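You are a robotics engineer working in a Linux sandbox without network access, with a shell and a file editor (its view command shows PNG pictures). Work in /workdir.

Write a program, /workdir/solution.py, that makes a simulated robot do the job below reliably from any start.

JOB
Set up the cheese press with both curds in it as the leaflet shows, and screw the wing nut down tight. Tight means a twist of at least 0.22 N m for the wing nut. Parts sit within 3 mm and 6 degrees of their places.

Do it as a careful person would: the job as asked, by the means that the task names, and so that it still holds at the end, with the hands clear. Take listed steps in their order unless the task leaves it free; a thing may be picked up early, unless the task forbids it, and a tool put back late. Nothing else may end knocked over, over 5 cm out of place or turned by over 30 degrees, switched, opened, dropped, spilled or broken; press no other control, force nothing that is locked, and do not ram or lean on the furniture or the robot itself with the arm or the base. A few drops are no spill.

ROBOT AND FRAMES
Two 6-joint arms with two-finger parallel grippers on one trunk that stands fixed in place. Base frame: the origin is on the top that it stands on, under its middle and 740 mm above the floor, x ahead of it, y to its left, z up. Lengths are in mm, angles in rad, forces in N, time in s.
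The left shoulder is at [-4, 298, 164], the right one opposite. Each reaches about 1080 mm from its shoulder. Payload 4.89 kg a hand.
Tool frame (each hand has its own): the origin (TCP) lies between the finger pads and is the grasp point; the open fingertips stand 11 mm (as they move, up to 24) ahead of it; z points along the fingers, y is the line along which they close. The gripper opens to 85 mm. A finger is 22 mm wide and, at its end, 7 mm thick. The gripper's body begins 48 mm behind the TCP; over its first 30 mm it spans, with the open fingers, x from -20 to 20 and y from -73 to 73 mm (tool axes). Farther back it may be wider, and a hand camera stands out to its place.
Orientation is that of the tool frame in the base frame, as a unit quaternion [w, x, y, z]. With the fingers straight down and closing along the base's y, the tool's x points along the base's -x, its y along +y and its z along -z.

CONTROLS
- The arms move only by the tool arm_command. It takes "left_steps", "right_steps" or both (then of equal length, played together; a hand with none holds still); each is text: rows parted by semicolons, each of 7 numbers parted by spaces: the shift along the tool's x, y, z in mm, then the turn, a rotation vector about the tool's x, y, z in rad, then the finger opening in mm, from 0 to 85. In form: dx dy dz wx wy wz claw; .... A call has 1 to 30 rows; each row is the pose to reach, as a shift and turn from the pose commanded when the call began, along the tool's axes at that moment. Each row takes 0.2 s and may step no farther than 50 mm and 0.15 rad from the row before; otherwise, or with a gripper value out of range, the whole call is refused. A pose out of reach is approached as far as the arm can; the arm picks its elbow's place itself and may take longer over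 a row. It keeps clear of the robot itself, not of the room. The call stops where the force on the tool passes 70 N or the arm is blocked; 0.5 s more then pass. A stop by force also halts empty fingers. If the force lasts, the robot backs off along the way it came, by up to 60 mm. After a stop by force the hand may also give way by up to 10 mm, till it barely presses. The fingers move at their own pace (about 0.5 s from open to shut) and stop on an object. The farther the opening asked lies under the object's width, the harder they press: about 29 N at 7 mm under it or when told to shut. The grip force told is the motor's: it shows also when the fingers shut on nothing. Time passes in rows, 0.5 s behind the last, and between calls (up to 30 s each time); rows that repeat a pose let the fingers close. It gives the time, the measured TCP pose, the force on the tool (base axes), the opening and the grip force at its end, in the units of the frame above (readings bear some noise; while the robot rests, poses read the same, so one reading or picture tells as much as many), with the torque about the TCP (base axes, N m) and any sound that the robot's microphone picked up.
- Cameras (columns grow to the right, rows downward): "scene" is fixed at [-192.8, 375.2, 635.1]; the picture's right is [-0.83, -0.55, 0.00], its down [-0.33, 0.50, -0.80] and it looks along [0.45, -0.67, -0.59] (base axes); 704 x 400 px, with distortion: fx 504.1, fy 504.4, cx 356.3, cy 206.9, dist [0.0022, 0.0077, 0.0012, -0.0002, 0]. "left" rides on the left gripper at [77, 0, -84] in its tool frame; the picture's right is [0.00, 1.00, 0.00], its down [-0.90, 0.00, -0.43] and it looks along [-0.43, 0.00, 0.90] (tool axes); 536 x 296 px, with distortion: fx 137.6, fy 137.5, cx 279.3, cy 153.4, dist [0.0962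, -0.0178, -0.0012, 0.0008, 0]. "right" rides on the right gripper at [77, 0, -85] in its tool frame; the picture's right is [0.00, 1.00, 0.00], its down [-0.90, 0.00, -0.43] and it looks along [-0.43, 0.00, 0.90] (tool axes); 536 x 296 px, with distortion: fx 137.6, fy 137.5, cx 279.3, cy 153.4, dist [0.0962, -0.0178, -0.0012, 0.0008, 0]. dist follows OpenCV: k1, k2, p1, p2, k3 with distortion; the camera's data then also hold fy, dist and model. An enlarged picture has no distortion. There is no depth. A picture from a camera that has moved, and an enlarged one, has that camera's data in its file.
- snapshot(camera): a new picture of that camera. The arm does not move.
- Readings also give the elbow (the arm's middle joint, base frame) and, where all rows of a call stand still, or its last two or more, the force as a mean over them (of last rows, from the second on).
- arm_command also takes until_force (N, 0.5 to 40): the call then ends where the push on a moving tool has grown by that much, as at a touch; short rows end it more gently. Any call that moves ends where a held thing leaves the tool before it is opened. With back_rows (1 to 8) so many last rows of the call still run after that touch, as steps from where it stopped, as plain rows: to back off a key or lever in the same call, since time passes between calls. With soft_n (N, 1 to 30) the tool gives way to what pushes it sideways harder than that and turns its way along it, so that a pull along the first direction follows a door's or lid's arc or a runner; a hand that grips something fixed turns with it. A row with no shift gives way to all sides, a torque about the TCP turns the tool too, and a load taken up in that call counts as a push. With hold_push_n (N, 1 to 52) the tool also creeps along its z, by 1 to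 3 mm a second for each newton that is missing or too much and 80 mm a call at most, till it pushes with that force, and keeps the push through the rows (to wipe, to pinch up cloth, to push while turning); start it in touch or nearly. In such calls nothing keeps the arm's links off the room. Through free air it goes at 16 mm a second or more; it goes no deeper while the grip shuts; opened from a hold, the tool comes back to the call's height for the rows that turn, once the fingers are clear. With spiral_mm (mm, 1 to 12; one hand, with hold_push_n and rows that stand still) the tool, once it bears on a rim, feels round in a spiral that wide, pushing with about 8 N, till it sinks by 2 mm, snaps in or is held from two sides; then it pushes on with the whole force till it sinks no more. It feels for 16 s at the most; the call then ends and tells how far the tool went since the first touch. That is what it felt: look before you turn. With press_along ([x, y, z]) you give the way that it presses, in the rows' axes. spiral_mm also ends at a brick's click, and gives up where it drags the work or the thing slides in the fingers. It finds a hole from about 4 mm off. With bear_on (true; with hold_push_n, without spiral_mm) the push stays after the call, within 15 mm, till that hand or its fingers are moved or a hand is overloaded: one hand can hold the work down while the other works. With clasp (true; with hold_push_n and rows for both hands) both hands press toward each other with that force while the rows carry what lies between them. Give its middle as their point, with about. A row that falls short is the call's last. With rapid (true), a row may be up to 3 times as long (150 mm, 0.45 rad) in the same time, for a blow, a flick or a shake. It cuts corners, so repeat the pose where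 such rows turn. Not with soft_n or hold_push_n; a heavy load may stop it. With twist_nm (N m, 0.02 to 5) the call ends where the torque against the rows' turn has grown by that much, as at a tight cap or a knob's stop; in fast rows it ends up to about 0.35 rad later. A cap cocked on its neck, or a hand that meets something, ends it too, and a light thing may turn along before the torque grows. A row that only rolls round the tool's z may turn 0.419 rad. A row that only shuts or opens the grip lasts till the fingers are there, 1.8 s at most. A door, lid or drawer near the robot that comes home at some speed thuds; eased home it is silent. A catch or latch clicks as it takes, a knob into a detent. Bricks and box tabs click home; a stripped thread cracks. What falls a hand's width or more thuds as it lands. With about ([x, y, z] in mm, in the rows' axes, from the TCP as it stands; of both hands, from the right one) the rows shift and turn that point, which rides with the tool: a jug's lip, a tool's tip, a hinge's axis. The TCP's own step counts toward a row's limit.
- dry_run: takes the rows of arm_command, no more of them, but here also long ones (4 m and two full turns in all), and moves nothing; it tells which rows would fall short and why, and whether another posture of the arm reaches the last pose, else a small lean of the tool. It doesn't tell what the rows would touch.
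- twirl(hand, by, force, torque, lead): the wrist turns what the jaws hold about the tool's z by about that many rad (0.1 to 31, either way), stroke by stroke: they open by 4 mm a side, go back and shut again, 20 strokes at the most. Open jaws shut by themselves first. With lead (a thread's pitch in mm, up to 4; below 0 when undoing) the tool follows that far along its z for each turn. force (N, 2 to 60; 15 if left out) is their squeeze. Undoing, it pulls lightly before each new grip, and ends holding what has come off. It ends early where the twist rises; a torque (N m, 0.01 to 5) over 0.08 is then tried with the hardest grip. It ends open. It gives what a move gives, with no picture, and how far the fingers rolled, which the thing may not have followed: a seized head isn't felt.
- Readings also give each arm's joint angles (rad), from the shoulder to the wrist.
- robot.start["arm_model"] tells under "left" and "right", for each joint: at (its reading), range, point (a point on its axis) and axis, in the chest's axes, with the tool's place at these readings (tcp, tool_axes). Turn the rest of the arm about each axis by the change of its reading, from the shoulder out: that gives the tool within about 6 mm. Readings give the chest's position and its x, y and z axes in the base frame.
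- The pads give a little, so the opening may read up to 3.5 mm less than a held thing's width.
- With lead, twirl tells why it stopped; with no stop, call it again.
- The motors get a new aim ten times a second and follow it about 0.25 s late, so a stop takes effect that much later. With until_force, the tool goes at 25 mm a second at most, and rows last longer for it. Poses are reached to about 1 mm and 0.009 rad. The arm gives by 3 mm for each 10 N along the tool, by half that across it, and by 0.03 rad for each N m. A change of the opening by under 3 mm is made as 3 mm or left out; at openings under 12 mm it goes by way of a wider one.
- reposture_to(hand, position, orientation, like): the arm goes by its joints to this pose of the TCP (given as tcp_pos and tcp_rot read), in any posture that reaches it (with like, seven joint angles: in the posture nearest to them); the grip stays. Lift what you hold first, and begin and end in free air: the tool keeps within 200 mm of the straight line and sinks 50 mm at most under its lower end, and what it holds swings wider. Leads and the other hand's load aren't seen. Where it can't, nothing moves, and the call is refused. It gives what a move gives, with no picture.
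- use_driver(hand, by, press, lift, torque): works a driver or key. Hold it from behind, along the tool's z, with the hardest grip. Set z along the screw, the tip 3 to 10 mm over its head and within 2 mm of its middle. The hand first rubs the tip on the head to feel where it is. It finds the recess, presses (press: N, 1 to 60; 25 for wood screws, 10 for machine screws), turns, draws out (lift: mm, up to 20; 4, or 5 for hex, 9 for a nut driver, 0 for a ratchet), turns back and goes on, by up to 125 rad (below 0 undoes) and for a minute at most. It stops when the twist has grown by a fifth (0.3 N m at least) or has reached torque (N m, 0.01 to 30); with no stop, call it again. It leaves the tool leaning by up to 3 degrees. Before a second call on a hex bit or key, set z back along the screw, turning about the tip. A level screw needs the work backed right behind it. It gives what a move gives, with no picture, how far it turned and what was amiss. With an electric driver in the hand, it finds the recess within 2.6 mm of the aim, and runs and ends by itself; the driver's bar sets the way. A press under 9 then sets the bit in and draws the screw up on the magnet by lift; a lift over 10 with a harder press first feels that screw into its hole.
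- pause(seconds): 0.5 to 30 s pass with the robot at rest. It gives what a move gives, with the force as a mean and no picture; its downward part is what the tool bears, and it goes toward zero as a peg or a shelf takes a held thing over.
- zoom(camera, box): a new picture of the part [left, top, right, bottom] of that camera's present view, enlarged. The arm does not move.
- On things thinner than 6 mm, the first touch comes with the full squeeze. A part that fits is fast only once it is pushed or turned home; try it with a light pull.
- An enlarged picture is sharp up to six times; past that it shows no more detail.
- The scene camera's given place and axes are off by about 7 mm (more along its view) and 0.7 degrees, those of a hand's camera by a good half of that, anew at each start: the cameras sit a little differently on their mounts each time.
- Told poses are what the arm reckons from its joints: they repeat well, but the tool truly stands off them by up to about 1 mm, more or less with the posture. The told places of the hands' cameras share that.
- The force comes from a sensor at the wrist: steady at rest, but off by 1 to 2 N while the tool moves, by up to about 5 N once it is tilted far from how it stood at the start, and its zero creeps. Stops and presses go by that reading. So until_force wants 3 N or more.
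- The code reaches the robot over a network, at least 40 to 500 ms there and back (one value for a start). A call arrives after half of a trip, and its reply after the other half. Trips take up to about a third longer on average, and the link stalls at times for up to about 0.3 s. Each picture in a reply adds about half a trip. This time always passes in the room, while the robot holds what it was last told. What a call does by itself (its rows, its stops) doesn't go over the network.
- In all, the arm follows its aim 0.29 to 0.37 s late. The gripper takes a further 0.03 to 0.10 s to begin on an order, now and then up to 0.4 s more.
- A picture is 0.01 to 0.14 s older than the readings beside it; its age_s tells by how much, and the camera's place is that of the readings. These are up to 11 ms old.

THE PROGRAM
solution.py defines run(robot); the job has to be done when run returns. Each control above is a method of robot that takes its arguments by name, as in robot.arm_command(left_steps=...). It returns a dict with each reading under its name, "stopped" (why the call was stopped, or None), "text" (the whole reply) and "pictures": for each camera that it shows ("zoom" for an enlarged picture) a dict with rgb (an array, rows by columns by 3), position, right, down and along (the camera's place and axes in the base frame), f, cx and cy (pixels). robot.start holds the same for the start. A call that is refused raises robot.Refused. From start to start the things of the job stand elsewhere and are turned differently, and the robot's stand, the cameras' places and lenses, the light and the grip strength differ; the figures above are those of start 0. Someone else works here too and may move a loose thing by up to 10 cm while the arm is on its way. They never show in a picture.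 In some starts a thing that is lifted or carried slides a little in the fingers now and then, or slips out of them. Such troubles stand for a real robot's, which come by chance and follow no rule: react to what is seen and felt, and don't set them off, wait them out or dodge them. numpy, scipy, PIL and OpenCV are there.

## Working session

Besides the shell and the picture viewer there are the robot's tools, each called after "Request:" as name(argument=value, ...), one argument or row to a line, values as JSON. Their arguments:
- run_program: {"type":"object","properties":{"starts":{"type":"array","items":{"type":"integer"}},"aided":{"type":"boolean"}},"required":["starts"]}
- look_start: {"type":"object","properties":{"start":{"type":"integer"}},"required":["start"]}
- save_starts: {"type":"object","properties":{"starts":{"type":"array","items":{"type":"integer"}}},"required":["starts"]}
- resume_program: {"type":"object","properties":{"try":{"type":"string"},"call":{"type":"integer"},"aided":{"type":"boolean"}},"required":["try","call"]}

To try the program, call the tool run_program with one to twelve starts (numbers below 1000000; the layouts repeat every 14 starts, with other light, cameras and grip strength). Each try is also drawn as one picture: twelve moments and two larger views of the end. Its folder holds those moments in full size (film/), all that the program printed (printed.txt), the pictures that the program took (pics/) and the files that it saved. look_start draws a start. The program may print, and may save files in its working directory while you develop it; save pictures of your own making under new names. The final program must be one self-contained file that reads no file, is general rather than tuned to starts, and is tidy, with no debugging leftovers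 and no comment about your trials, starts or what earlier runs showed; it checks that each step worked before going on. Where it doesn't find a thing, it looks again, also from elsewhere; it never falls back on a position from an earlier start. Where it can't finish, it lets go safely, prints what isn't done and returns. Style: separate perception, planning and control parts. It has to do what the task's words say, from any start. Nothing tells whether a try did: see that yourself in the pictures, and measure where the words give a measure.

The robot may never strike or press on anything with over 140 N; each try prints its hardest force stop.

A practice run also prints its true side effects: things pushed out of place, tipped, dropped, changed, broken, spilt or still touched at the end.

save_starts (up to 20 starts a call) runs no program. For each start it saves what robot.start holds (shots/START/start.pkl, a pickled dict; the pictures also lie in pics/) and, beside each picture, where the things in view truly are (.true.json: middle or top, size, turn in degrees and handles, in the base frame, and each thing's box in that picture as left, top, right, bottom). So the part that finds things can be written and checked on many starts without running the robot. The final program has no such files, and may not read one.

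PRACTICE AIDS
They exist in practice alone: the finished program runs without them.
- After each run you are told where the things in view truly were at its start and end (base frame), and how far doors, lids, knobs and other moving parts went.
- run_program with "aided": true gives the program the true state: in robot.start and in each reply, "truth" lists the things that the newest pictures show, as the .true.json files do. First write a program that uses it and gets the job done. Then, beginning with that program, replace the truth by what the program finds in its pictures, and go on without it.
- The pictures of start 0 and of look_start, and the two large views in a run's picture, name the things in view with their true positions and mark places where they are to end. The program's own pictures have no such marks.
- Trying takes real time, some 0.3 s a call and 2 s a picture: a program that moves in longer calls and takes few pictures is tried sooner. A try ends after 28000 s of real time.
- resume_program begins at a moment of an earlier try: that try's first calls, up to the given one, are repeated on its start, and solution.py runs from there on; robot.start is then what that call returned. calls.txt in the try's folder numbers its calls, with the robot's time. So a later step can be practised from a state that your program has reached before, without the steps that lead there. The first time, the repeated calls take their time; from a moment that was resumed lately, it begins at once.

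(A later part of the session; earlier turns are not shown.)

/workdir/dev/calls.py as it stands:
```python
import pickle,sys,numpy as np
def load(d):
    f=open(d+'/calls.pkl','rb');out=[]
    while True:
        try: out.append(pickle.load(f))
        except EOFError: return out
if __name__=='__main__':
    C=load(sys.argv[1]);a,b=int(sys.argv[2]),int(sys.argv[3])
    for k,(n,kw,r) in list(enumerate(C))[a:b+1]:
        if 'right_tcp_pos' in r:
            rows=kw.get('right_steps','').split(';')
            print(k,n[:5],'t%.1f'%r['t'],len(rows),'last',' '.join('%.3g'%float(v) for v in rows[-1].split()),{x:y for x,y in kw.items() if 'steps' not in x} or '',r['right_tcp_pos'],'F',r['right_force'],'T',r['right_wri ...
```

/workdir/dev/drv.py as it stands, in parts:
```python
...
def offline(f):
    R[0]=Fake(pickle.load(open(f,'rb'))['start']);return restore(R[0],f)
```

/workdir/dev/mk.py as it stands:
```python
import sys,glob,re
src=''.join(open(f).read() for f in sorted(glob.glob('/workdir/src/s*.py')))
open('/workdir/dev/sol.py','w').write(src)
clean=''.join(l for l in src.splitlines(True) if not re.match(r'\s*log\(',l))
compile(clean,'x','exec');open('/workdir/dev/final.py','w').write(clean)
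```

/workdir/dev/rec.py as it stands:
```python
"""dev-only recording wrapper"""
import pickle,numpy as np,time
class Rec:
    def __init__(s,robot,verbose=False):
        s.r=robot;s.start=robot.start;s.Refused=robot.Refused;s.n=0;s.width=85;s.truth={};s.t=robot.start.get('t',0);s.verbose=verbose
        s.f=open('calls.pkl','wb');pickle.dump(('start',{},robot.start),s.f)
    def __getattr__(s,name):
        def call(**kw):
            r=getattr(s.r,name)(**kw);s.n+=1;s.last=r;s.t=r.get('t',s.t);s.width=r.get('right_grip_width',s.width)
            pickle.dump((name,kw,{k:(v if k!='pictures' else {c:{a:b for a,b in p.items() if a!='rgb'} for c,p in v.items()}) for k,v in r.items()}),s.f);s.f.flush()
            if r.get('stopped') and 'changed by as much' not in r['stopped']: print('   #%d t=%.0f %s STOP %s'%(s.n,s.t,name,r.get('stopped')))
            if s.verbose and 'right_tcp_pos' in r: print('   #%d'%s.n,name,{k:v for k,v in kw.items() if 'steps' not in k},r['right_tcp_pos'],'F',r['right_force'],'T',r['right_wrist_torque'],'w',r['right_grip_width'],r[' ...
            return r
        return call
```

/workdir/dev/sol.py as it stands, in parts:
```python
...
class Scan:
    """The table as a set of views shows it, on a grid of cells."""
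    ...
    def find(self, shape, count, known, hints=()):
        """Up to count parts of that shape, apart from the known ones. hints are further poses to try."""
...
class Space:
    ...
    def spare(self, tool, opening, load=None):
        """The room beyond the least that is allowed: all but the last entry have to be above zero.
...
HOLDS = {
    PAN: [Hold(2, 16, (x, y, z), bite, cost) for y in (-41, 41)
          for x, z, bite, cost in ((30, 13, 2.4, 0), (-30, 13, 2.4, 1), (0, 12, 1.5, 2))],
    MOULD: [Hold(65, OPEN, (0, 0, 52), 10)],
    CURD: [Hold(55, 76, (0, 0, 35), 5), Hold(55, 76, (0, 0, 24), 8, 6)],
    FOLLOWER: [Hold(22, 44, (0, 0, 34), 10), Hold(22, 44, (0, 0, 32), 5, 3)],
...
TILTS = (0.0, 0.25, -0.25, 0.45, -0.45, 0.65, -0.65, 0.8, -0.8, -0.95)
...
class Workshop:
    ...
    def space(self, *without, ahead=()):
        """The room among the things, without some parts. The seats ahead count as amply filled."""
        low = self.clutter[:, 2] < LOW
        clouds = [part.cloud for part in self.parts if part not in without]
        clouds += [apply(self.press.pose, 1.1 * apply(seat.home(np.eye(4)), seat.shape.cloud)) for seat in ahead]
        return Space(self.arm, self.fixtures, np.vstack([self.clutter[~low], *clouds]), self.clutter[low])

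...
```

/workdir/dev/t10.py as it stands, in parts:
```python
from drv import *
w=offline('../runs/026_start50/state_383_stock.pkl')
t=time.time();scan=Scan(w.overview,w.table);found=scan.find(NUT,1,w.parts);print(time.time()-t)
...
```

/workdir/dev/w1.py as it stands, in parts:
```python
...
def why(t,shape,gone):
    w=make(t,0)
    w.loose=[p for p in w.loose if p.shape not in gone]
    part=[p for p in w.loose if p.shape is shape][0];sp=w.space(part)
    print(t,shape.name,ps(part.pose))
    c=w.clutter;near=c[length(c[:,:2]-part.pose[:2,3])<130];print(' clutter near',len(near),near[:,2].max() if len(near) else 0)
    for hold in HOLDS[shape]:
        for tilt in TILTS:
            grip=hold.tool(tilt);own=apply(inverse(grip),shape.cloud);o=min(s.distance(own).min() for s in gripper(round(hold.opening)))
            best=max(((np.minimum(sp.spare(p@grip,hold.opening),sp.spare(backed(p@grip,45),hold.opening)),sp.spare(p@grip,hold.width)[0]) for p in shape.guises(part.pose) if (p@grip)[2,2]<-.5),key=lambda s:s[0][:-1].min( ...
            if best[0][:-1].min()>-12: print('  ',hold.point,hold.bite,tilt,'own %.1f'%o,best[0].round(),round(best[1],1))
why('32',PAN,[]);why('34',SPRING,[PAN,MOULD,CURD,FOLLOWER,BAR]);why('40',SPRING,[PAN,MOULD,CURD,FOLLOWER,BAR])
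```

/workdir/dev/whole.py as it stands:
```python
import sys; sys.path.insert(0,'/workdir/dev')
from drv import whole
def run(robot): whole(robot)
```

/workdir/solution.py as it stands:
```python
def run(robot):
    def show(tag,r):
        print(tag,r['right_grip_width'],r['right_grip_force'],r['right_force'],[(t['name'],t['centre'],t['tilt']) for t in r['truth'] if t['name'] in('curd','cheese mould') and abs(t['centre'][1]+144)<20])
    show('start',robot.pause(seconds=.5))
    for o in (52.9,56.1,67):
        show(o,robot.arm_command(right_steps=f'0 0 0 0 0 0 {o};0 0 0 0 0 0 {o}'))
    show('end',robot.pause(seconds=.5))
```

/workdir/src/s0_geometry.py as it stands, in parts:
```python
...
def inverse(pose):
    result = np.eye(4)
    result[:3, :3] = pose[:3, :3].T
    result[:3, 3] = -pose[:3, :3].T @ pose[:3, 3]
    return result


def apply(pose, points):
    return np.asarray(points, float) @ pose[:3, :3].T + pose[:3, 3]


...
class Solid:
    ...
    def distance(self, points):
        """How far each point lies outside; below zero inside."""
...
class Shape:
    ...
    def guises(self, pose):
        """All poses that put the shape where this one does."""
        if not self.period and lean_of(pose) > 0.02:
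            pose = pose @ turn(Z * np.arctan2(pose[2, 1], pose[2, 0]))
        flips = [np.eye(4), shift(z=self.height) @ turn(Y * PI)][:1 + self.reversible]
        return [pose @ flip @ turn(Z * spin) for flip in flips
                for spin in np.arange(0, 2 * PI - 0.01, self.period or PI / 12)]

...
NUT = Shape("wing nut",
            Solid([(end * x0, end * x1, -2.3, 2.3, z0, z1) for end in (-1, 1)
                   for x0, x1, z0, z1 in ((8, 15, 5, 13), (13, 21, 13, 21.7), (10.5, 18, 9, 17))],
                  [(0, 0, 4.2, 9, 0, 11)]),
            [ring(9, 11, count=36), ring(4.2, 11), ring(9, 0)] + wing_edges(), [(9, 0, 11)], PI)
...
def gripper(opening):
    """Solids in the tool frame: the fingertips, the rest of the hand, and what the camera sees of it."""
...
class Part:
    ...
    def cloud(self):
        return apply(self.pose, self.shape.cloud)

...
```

```bash
cd /workdir/dev; cat > t11.py <<'E'
from drv import *
np.set_printoptions(precision=2,suppress=True,linewidth=200)
w=offline('../runs/026_start50/state_383_stock.pkl')
scan=Scan(w.overview,w.table);found=scan.find(NUT,1,w.parts)
p=found[0];w.loose=found;print(p.pose,p.middle,p.cloud[:,2].min())
sp=w.space(p)
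for hold in HOLDS[NUT]:
    for tilt in TILTS:
        grip=hold.tool(tilt)
        own=apply(inverse(grip),p.shape.cloud)
        o=min(solid.distance(own).min() for solid in gripper(round(hold.opening)))
        for pose in p.shape.guises(p.pose):
            tool=pose@grip
            if abs(tool[2,1])<.25 and tool[2,2]<-.3:
                print(hold.point,round(hold.heading,2),tilt,'own %.1f'%o,tool[2,:3],tool[:3,3],sp.spare(tool,hold.opening),sp.spare(tool,hold.width)[[0,2]])
E
python3 t11.py; cat ../src/s0_geometry.py | sed -n 150,317p
```

```text
[#0] find wing nut 0.38@[228, -411, 8]
[[   0.89    0.29   -0.36  231.54]
 [   0.35    0.07    0.93 -421.25]
 [   0.3    -0.95   -0.04    8.24]
 [   0.      0.      0.      1.  ]] [ 227.68 -411.12    7.79] -1.17868374517119
(0, 0, 11.5) 1.87 0.45 own 8.3 [ 0.92 -0.   -0.4 ] [ 220.13 -391.35   16.65] [-100. -100. -100. -100. -100. -100. -100. -100.] [-100. -100.]
(0, 0, 11.5) 1.87 -0.45 own 8.3 [-0.92  0.   -0.4 ] [ 220.13 -391.35   16.65] [-100. -100. -100. -100. -100. -100. -100. -100.] [-100. -100.]
(0, 0, 11.5) 1.87 0.65 own 8.3 [ 0.82 -0.   -0.57] [ 220.89 -393.38   20.55] [-100. -100. -100. -100. -100. -100. -100. -100.] [-100. -100.]
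(0, 0, 11.5) 1.87 -0.65 own 8.3 [-0.82  0.   -0.57] [ 220.89 -393.38   20.55] [-100. -100. -100. -100. -100. -100. -100. -100.] [-100. -100.]
(0, 0, 11.5) 1.87 0.8 own 8.3 [ 0.73 -0.   -0.69] [ 221.64 -395.36   23.15] [-100. -100. -100. -100. -100. -100. -100. -100.] [-100. -100.]
(0, 0, 11.5) 1.87 -0.8 own 8.3 [-0.73  0.   -0.69] [ 221.64 -395.36   23.15] [-100. -100. -100. -100. -100. -100. -100. -100.] [-100. -100.]
(0, 0, 11.5) 1.87 -0.95 own 8.3 [-0.61  0.   -0.79] [ 222.51 -397.68   25.4 ] [-100. -100. -100. -100. -100. -100. -100. -100.] [-100. -100.]
(0, 1.5, 11.5) 1.87 0.45 own 7.8 [ 0.92 -0.   -0.4 ] [ 220.56 -391.24   15.22] [-100. -100. -100. -100. -100. -100. -100. -100.] [-100. -100.]
(0, 1.5, 11.5) 1.87 -0.45 own 7.8 [-0.92  0.   -0.4 ] [ 219.69 -391.45   18.08] [-100. -100. -100. -100. -100. -100. -100. -100.] [-100. -100.]
(0, 1.5, 11.5) 1.87 0.65 own 7.8 [ 0.82 -0.   -0.57] [ 221.33 -393.28   19.12] [-100. -100. -100. -100. -100. -100. -100. -100.] [-100. -100.]
(0, 1.5, 11.5) 1.87 -0.65 own 7.8 [-0.82  0.   -0.57] [ 220.45 -393.49   21.98] [-100. -100. -100. -100. -100. -100. -100. -100.] [-100. -100.]
(0, 1.5, 11.5) 1.87 0.8 own 7.8 [ 0.73 -0.   -0.69] [ 222.07 -395.26   21.72] [-100. -100. -100. -100. -100. -100. -100. -100.] [-100. -100.]
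(0, 1.5, 11.5) 1.87 -0.8 own 7.8 [-0.73  0.   -0.69] [ 221.2  -395.47   24.58] [-100. -100. -100. -100. -100. -100. -100. -100.] [-100. -100.]
(0, 1.5, 11.5) 1.87 -0.95 own 7.8 [-0.61  0.   -0.79] [ 222.07 -397.79   26.83] [-100. -100. -100. -100. -100. -100. -100. -100.] [-100. -100.]
(0, 3, 11.5) 1.87 0.45 own 7.4 [ 0.92 -0.   -0.4 ] [ 221.   -391.14   13.79] [-100. -100. -100. -100. -100. -100. -100. -100.] [-100. -100.]
(0, 3, 11.5) 1.87 -0.45 own 7.4 [-0.92  0.   -0.4 ] [ 219.25 -391.56   19.51] [-100. -100. -100. -100. -100. -100. -100. -100.] [-100. -100.]
(0, 3, 11.5) 1.87 0.65 own 7.4 [ 0.82 -0.   -0.57] [ 221.77 -393.18   17.69] [-100. -100. -100. -100. -100. -100. -100. -100.] [-100. -100.]
(0, 3, 11.5) 1.87 -0.65 own 7.4 [-0.82  0.   -0.57] [ 220.01 -393.59   23.41] [-100. -100. -100. -100. -100. -100. -100. -100.] [-100. -100.]
(0, 3, 11.5) 1.87 0.8 own 7.4 [ 0.73 -0.   -0.69] [ 222.51 -395.16   20.28] [-100. -100. -100. -100. -100. -100. -100. -100.] [-100. -100.]
(0, 3, 11.5) 1.87 -0.8 own 7.4 [-0.73  0.   -0.69] [ 220.76 -395.57   26.01] [-100. -100. -100. -100. -100. -100. -100. -100.] [-100. -100.]
(0, 3, 11.5) 1.87 -0.95 own 7.4 [-0.61  0.   -0.79] [ 221.63 -397.89   28.26] [-100. -100. -100. -100. -100. -100. -100. -100.] [-100. -100.]
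            grid = np.stack(np.meshgrid(*map(span, low, high)), axis=-1).reshape(-1, 3)
            points.append(grid[((grid == low) | (grid == high)).any(axis=1)])
        for x, y, bore, radius, z0, z1 in self.tubes:
            for r, z in itertools.product(span(bore, radius), span(z0, z1)):
                if r == radius or z in (z0, z1):
                    points.append(ring(r, z, x, y, count=int(2 * PI * r / spacing) + 3)[0])
        return np.vstack(points)


def ring(radius, z, x=0.0, y=0.0, count=None):
    """Points and tangents along a level circle."""
    angle = np.linspace(0, 2 * PI, count or int(np.clip(2.5 * radius, 24, 56)), endpoint=False)
    cos, sin, zero = np.cos(angle), np.sin(angle), np.zeros_like(angle)
    return np.c_[x + radius * cos, y + radius * sin, z + zero], np.c_[-sin, cos, zero]


def line(start, end, count=None):
    start, end = np.array(start, float), np.array(end, float)
    count = count or int(np.clip(1.6 * np.sqrt(length(end - start)), 3, 24))
    share = (np.arange(count)[:, None] + 0.5) / count
    return start + share * (end - start), np.tile(unit(end - start), (count, 1))


def rectangle(half_x, half_y, z):
    corners = [(half_x, half_y, z), (-half_x, half_y, z), (-half_x, -half_y, z), (half_x, -half_y, z)]
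    return [line(corners[k - 1], corners[k]) for k in range(4)]


def block(half_x, half_y, z0, z1):
    uprights = [line((sx * half_x, sy * half_y, z0), (sx * half_x, sy * half_y, z1))
                for sx in (-1, 1) for sy in (-1, 1)]
    return rectangle(half_x, half_y, z0) + rectangle(half_x, half_y, z1) + uprights


class Shape:
    """A part in its own frame: it stands on z = 0 and its long side lies along x.

    edges are its sharp edges, posts its upright cylinders (radius, z0, z1), whose outline depends
    on the eye. It looks the same again after a turn by period; 0 means that it is round. A
    reversible part is the same upside down.
    """

    def __init__(self, name, solid, edges, posts=(), period=0.0, reversible=False):
        self.name, self.solid, self.posts, self.period, self.reversible = name, solid, posts, period, reversible
        self.points = np.vstack([points for points, _ in edges])
        self.tangents = np.vstack([tangents for _, tangents in edges])
        self.cloud = solid.surface(5.0)
        self.height = self.cloud[:, 2].max()
        self.radius = length(self.cloud[:, :2]).max()
        self.scale = np.ones(3)

    def squeezed(self, width):
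        """The same shape, with its outline pressed to that width along y."""
        shape = copy.copy(self)
        shape.scale = np.array([1, width / (2 * self.radius), 1])
        return shape

    def guises(self, pose):
        """All poses that put the shape where this one does."""
        if not self.period and lean_of(pose) > 0.02:
            pose = pose @ turn(Z * np.arctan2(pose[2, 1], pose[2, 0]))
        flips = [np.eye(4), shift(z=self.height) @ turn(Y * PI)][:1 + self.reversible]
        return [pose @ flip @ turn(Z * spin) for flip in flips
                for spin in np.arange(0, 2 * PI - 0.01, self.period or PI / 12)]

    def outline(self, eye):
        """The edge points and their tangents that an eye at that place sees."""
        edges, eye = [(self.points, self.tangents)], eye / self.scale
        bearing, away = np.arctan2(eye[1], eye[0]), length(eye[:2])
        for radius, z0, z1 in self.posts:
            if away > 1.2 * radius:
                for side in bearing + np.array([-1, 1]) * np.arccos(radius / away):
                    x, y = radius * np.cos(side), radius * np.sin(side)
                    edges.append(line((x, y, z0), (x, y, z1), int(3 * np.sqrt(z1 - z0))))
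        points, tangents = (np.vstack(column) for column in zip(*edges))
        seen = ~self.solid.hides(points, eye, -0.12)
        return points[seen] * self.scale, unit(tangents[seen] * self.scale)


def wing_edges():
    profile = [(9, 2.2), (15.3, 5), (21.8, 13.5), (21.2, 19.5), (18.5, 22), (13, 22), (9, 13)]
    return [line((end * x0, side, z0), (end * x1, side, z1))
            for end in (-1, 1) for side in (-2.4, 2.4)
            for (x0, z0), (x1, z1) in zip(profile, profile[1:])]


BOARD_TOP, RAIL_TOP, ROD_TOP, ROD_RADIUS, PITCH = 24.0, 30.0, 180.0, 4.0, 1.25
PAN_FLOOR, MOULD_FLOOR, SEAT_OFFSET, FOLLOWER_SHOULDER = 4.0, 3.0, 52.0, 44.0

PRESS = Shape("press base",
              Solid([(-110, 110, -55, 55, 0, BOARD_TOP), (-70, 70, 43, 51, BOARD_TOP, RAIL_TOP),
                     (-70, 70, -51, -43, BOARD_TOP, RAIL_TOP)], [(0, 0, 0, ROD_RADIUS, BOARD_TOP, ROD_TOP - 1)]),
              block(110, 55, 0, BOARD_TOP) + [ring(3.05, ROD_TOP)]
              + [line((-70, y, RAIL_TOP), (70, y, RAIL_TOP)) for y in (-51, -43, 43, 51)],
              [(ROD_RADIUS, BOARD_TOP + 8, ROD_TOP - 2)], PI)
ROD_END = Shape("rod", Solid(tubes=[(0, 0, 0, ROD_RADIUS, -40, -1.8), (0, 0, 0, 3.05, -2, 0)]),
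                [ring(3.05, 0, count=32), ring(ROD_RADIUS, -1.8, count=32)], [(ROD_RADIUS, -40, -2)])
PAN = Shape("whey pan",
            Solid([(-94, 94, -42, 42, 0, PAN_FLOOR), (-94, 94, 40, 42, 0, 16), (-94, 94, -42, -40, 0, 16),
                   (92, 94, -42, 42, 0, 16), (-94, -92, -42, 42, 0, 16)],
                  [(side * SEAT_OFFSET, 0, 34.5, 36.5, 0, 10) for side in (-1, 1)]),
            block(94, 42, 0, 16) + rectangle(92, 40, 16) + [ring(4.75, PAN_FLOOR, count=32)]
            + [ring(radius, 10, side * SEAT_OFFSET, count=32) for side in (-1, 1) for radius in (34.5, 36.5)],
            period=PI)
MOULD = Shape("cheese mould", Solid(tubes=[(0, 0, 29.5, 32.5, 0, 62), (0, 0, 0, 32.5, 0, MOULD_FLOOR)]),
              [ring(32.5, 62), ring(29.5, 62), ring(32.5, 0)], [(32.5, 0, 62)])
CURD = Shape("curd", Solid(tubes=[(0, 0, 0, 27.4, 4, 38), (0, 0, 0, 24.4, 0, 42)]),
             [ring(24.4, 42), ring(27.4, 38), ring(27.4, 4), ring(24.4, 0)], [(27.4, 4, 38)], reversible=True)
FOLLOWER = Shape("follower",
                 Solid(tubes=[(0, 0, 0, 28.5, 0, 10), (0, 0, 0, 11, 10, FOLLOWER_SHOULDER),
                              (0, 0, 0, 3.9, FOLLOWER_SHOULDER, 51), (0, 0, 0, 2.3, 51, 54)]),
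                 [ring(28.5, 0), ring(28.5, 10), ring(11, 10), ring(11, FOLLOWER_SHOULDER), ring(2.3, 54, count=10)],
                 [(11, 10, FOLLOWER_SHOULDER), (3.9, FOLLOWER_SHOULDER, 50)])
BAR = Shape("crossbar", Solid([(-80, 80, -15, 15, 0, 16)]),
            block(80, 15, 0, 16) + [ring(4.7, 16)] + [ring(5.3, 16, side * SEAT_OFFSET) for side in (-1, 1)],
            period=PI, reversible=True)
SPRING = Shape("spring", Solid(tubes=[(0, 0, 6.2, 9.4, 1, 29), (0, 0, 7.3, 8.3, 0, 30)]),
               [ring(9.4, 29), ring(6.2, 29), ring(9.4, 1), ring(6.2, 1)], [(9.4, 1, 29)], reversible=True)
WASHER = Shape("washer", Solid(tubes=[(0, 0, 4.5, 14, 0, 4)]),
               [ring(14, 4, count=48), ring(4.5, 4), ring(14, 0)], reversible=True)
NUT = Shape("wing nut",
            Solid([(end * x0, end * x1, -2.3, 2.3, z0, z1) for end in (-1, 1)
                   for x0, x1, z0, z1 in ((8, 15, 5, 13), (13, 21, 13, 21.7), (10.5, 18, 9, 17))],
                  [(0, 0, 4.2, 9, 0, 11)]),
            [ring(9, 11, count=36), ring(4.2, 11), ring(9, 0)] + wing_edges(), [(9, 0, 11)], PI)
PEG_BLOCK = Shape("peg block", Solid([(-50, 50, -22, 22, 0, 10)]), block(50, 22, 0, 10), period=PI)
SLATE = Shape("slate", Solid([(-78, 78, -36, 36, 0, 8)]), block(78, 36, 0, 8), period=PI)

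OPEN = 85.0


def finger_reach(opening):
    """How far the fingertips stand ahead of the TCP: they swing on links as they close."""
    return np.sqrt(57.15 ** 2 - (opening / 2 - 4.9) ** 2) - 32.3


@functools.lru_cache(maxsize=None)
def gripper(opening):
    """Solids in the tool frame: the fingertips, the rest of the hand, and what the camera sees of it."""
    half, tip = opening / 2, finger_reach(opening)

    def pairs(*finger):
        return [(-x, x, side * max(half + y0, 0), side * min(half + y1, 73), z0, z1)
                for side in (-1, 1) for x, y0, y1, z0, z1 in finger]

    tips = pairs((11, 0, 7, tip - 38, tip), (7.5, 7, 13, tip - 40, tip - 6))
    links = pairs((15, 0, 16, tip - 50, tip - 38), (15, 0, 33, tip - 62, tip - 44), (20, -8, 42, -62, tip - 61))
    body = [(-20, 20, -73, 73, -100, -52), (-59, -30, -20, 20, -125, -82),
            (62, 102, -20, 20, -122, -82), (30, 70, -12, 12, -125, -104)]
    return Solid(tips), Solid(links + body, [(0, 0, 0, 39, -160, -98)]), Solid(tips + links + body[:1])


@dataclass(eq=False)
class Part:
    shape: Shape
    pose: np.ndarray

    @property
    def middle(self):
        return apply(self.pose, Z * self.shape.height / 2)

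    @property
    def cloud(self):
        return apply(self.pose, self.shape.cloud)

    @property
    def screen(self):
        return self.shape.solid, self.pose
```

```bash
cd /workdir; python3 dev/mk.py; cp dev/whole.py solution.py; cat dev/seat_err.py; echo ----; cat dev/place_err.py
```

```text
"""true offsets from the nominal seats, in the press frame (along board, across), at the last time each is told"""
import sys,glob,numpy as np
from calls import load
np.set_printoptions(precision=1,suppress=True,sign=' ')
LEV={'whey pan':32,'cheese mould':59,'curd':52,'follower':100,'crossbar':124,'spring':147,'washer':164,'wing nut':177}
def offsets(truth,press=None):
    P=[t for t in truth if t['name']=='press base'] or [press]
    if P[0] is None: return {},None
    p=P[0];a=np.radians(p['yaw']);u=np.array([np.cos(a),np.sin(a)]);u*=np.sign(u[1]);out={}
    for t in truth:
        if t['name'] in LEV and abs(t['centre'][2]-LEV[t['name']])<3:
            d=np.array(t['centre'][:2])-p['centre'][:2]
            if np.hypot(*d)>62: continue
            s=int(np.sign(d@u)) if t['name'] in('cheese mould','curd','follower') else 0
            out[t['name'].split()[-1],s]=d-52*s*u
    return out,p
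if __name__=='__main__':
  ALL={}
  for d in sys.argv[1:]:
    C=load(d);first={};last={};press=None;hist={}
    for k,(n,kw,r) in enumerate(C):
        o,press=offsets(r.get('truth') or [],press)
        for key,v in o.items():
            if r.get('right_grip_force',9)<1: first.setdefault(key,v)
            last[key]=v
    print(d.split('/')[-1])
    for key in last:
        if key[0] in('pan','mould','curd','follower'):
            print('   %-9s%2d first'%key,first.get(key),'end',last[key],'%.1f'%np.hypot(*last[key]),'  in mould %s'%(last[key]-last['mould',key[1]]) if key[0]=='curd' else '')
        ALL.setdefault(key[0],[]).append(last[key])
  for k,v in ALL.items(): v=np.array(v);r=np.hypot(*v.T);print(k,'mean',v.mean(0),'rms %.1f max %.1f over3 %d/%d'%(np.sqrt((r**2).mean()),r.max(),(r>3).sum(),len(r)))
----
"""offset of a part from nominal (and of its mould) around the release, in level tool axes"""
import sys,re,numpy as np
from calls import load
from scipy.spatial.transform import Rotation
np.set_printoptions(precision=1,suppress=True,sign=' ',floatmode='fixed')
NAME=sys.argv[1];S=[]
for d in sys.argv[2:]:
    C=load(d);log=open(d+'/log.txt').read().splitlines()
    def truth(k,name,near):
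        for j in range(k,0,-1):
            T=[t for t in C[j][2].get('truth') or [] if t['name']==name and np.hypot(*(np.array(t['centre'][:2])-near))<25]
            if T: return T[0] if k-j<4 or name!=NAME else None
    for i,l in enumerate(log):
        if 'built '+NAME not in l: continue
        low=[x for x in log[:i] if 'lowered' in x][-1];k=int(re.match(r'\[#(\d+)',low)[1]);kb=int(re.match(r'\[#(\d+)',l)[1])
        g=[x for x in log[:i] if '] grasp' in x][-1].split(')')[-1].split()[0]
        r=C[k][2];w,x,y,z=r['right_tcp_rot'];M=Rotation.from_quat([x,y,z,w]).as_matrix();ey=M[:2,1]/np.hypot(*M[:2,1]);A=np.array([[-ey[1],ey[0]],ey])
        P=[t for j in range(k,0,-1) for t in C[j][2].get('truth') or [] if t['name']=='press base'][0]
        u=np.array([np.cos(np.radians(P['yaw'])),np.sin(np.radians(P['yaw']))]);p=np.array(P['centre'][:2])
        t=truth(kb,NAME,p+52*u) if (np.array(r['right_tcp_pos'][:2])-p)@u>0 else None
        s=1 if (np.array(r['right_tcp_pos'][:2])+15*M[:2,2]-p)@u>0 else -1;nom=p+52*s*u
        def off(j,name):
            t=truth(j,name,nom);return A@(np.array(t['centre'][:2])-nom) if t else np.full(2,np.nan)
        k0=k
        while C[k0][1].get('until_force'): k0-=1
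        guide='cheese mould'
        row=[off(k0,NAME),off(k,NAME),off(k+1,NAME),off(kb,NAME),off(k0,guide),off(k,guide),off(kb,guide)]
        conf=re.search(r'\[([^#\]]*)\]',[x for x in log[:i] if 'confirm' in x][-1])[1].split()
        S.append(row);print(d[-2:],'tilt',g[:5].rjust(5),'above',row[0],'low',row[1],'rel',row[2],'end',row[3],'| mould',*row[4:],'| seen',A@np.array(conf[:2],float))
S=np.array(S);print('mean',*np.nanmean(S,0));print('std ',*np.nanstd(S,0))
print('above-mould',np.nanmean(S[:,0]-S[:,4],0),np.nanstd(S[:,0]-S[:,4],0),'end-mould',np.nanmean(S[:,3]-S[:,6],0),np.nanstd(S[:,3]-S[:,6],0))
```

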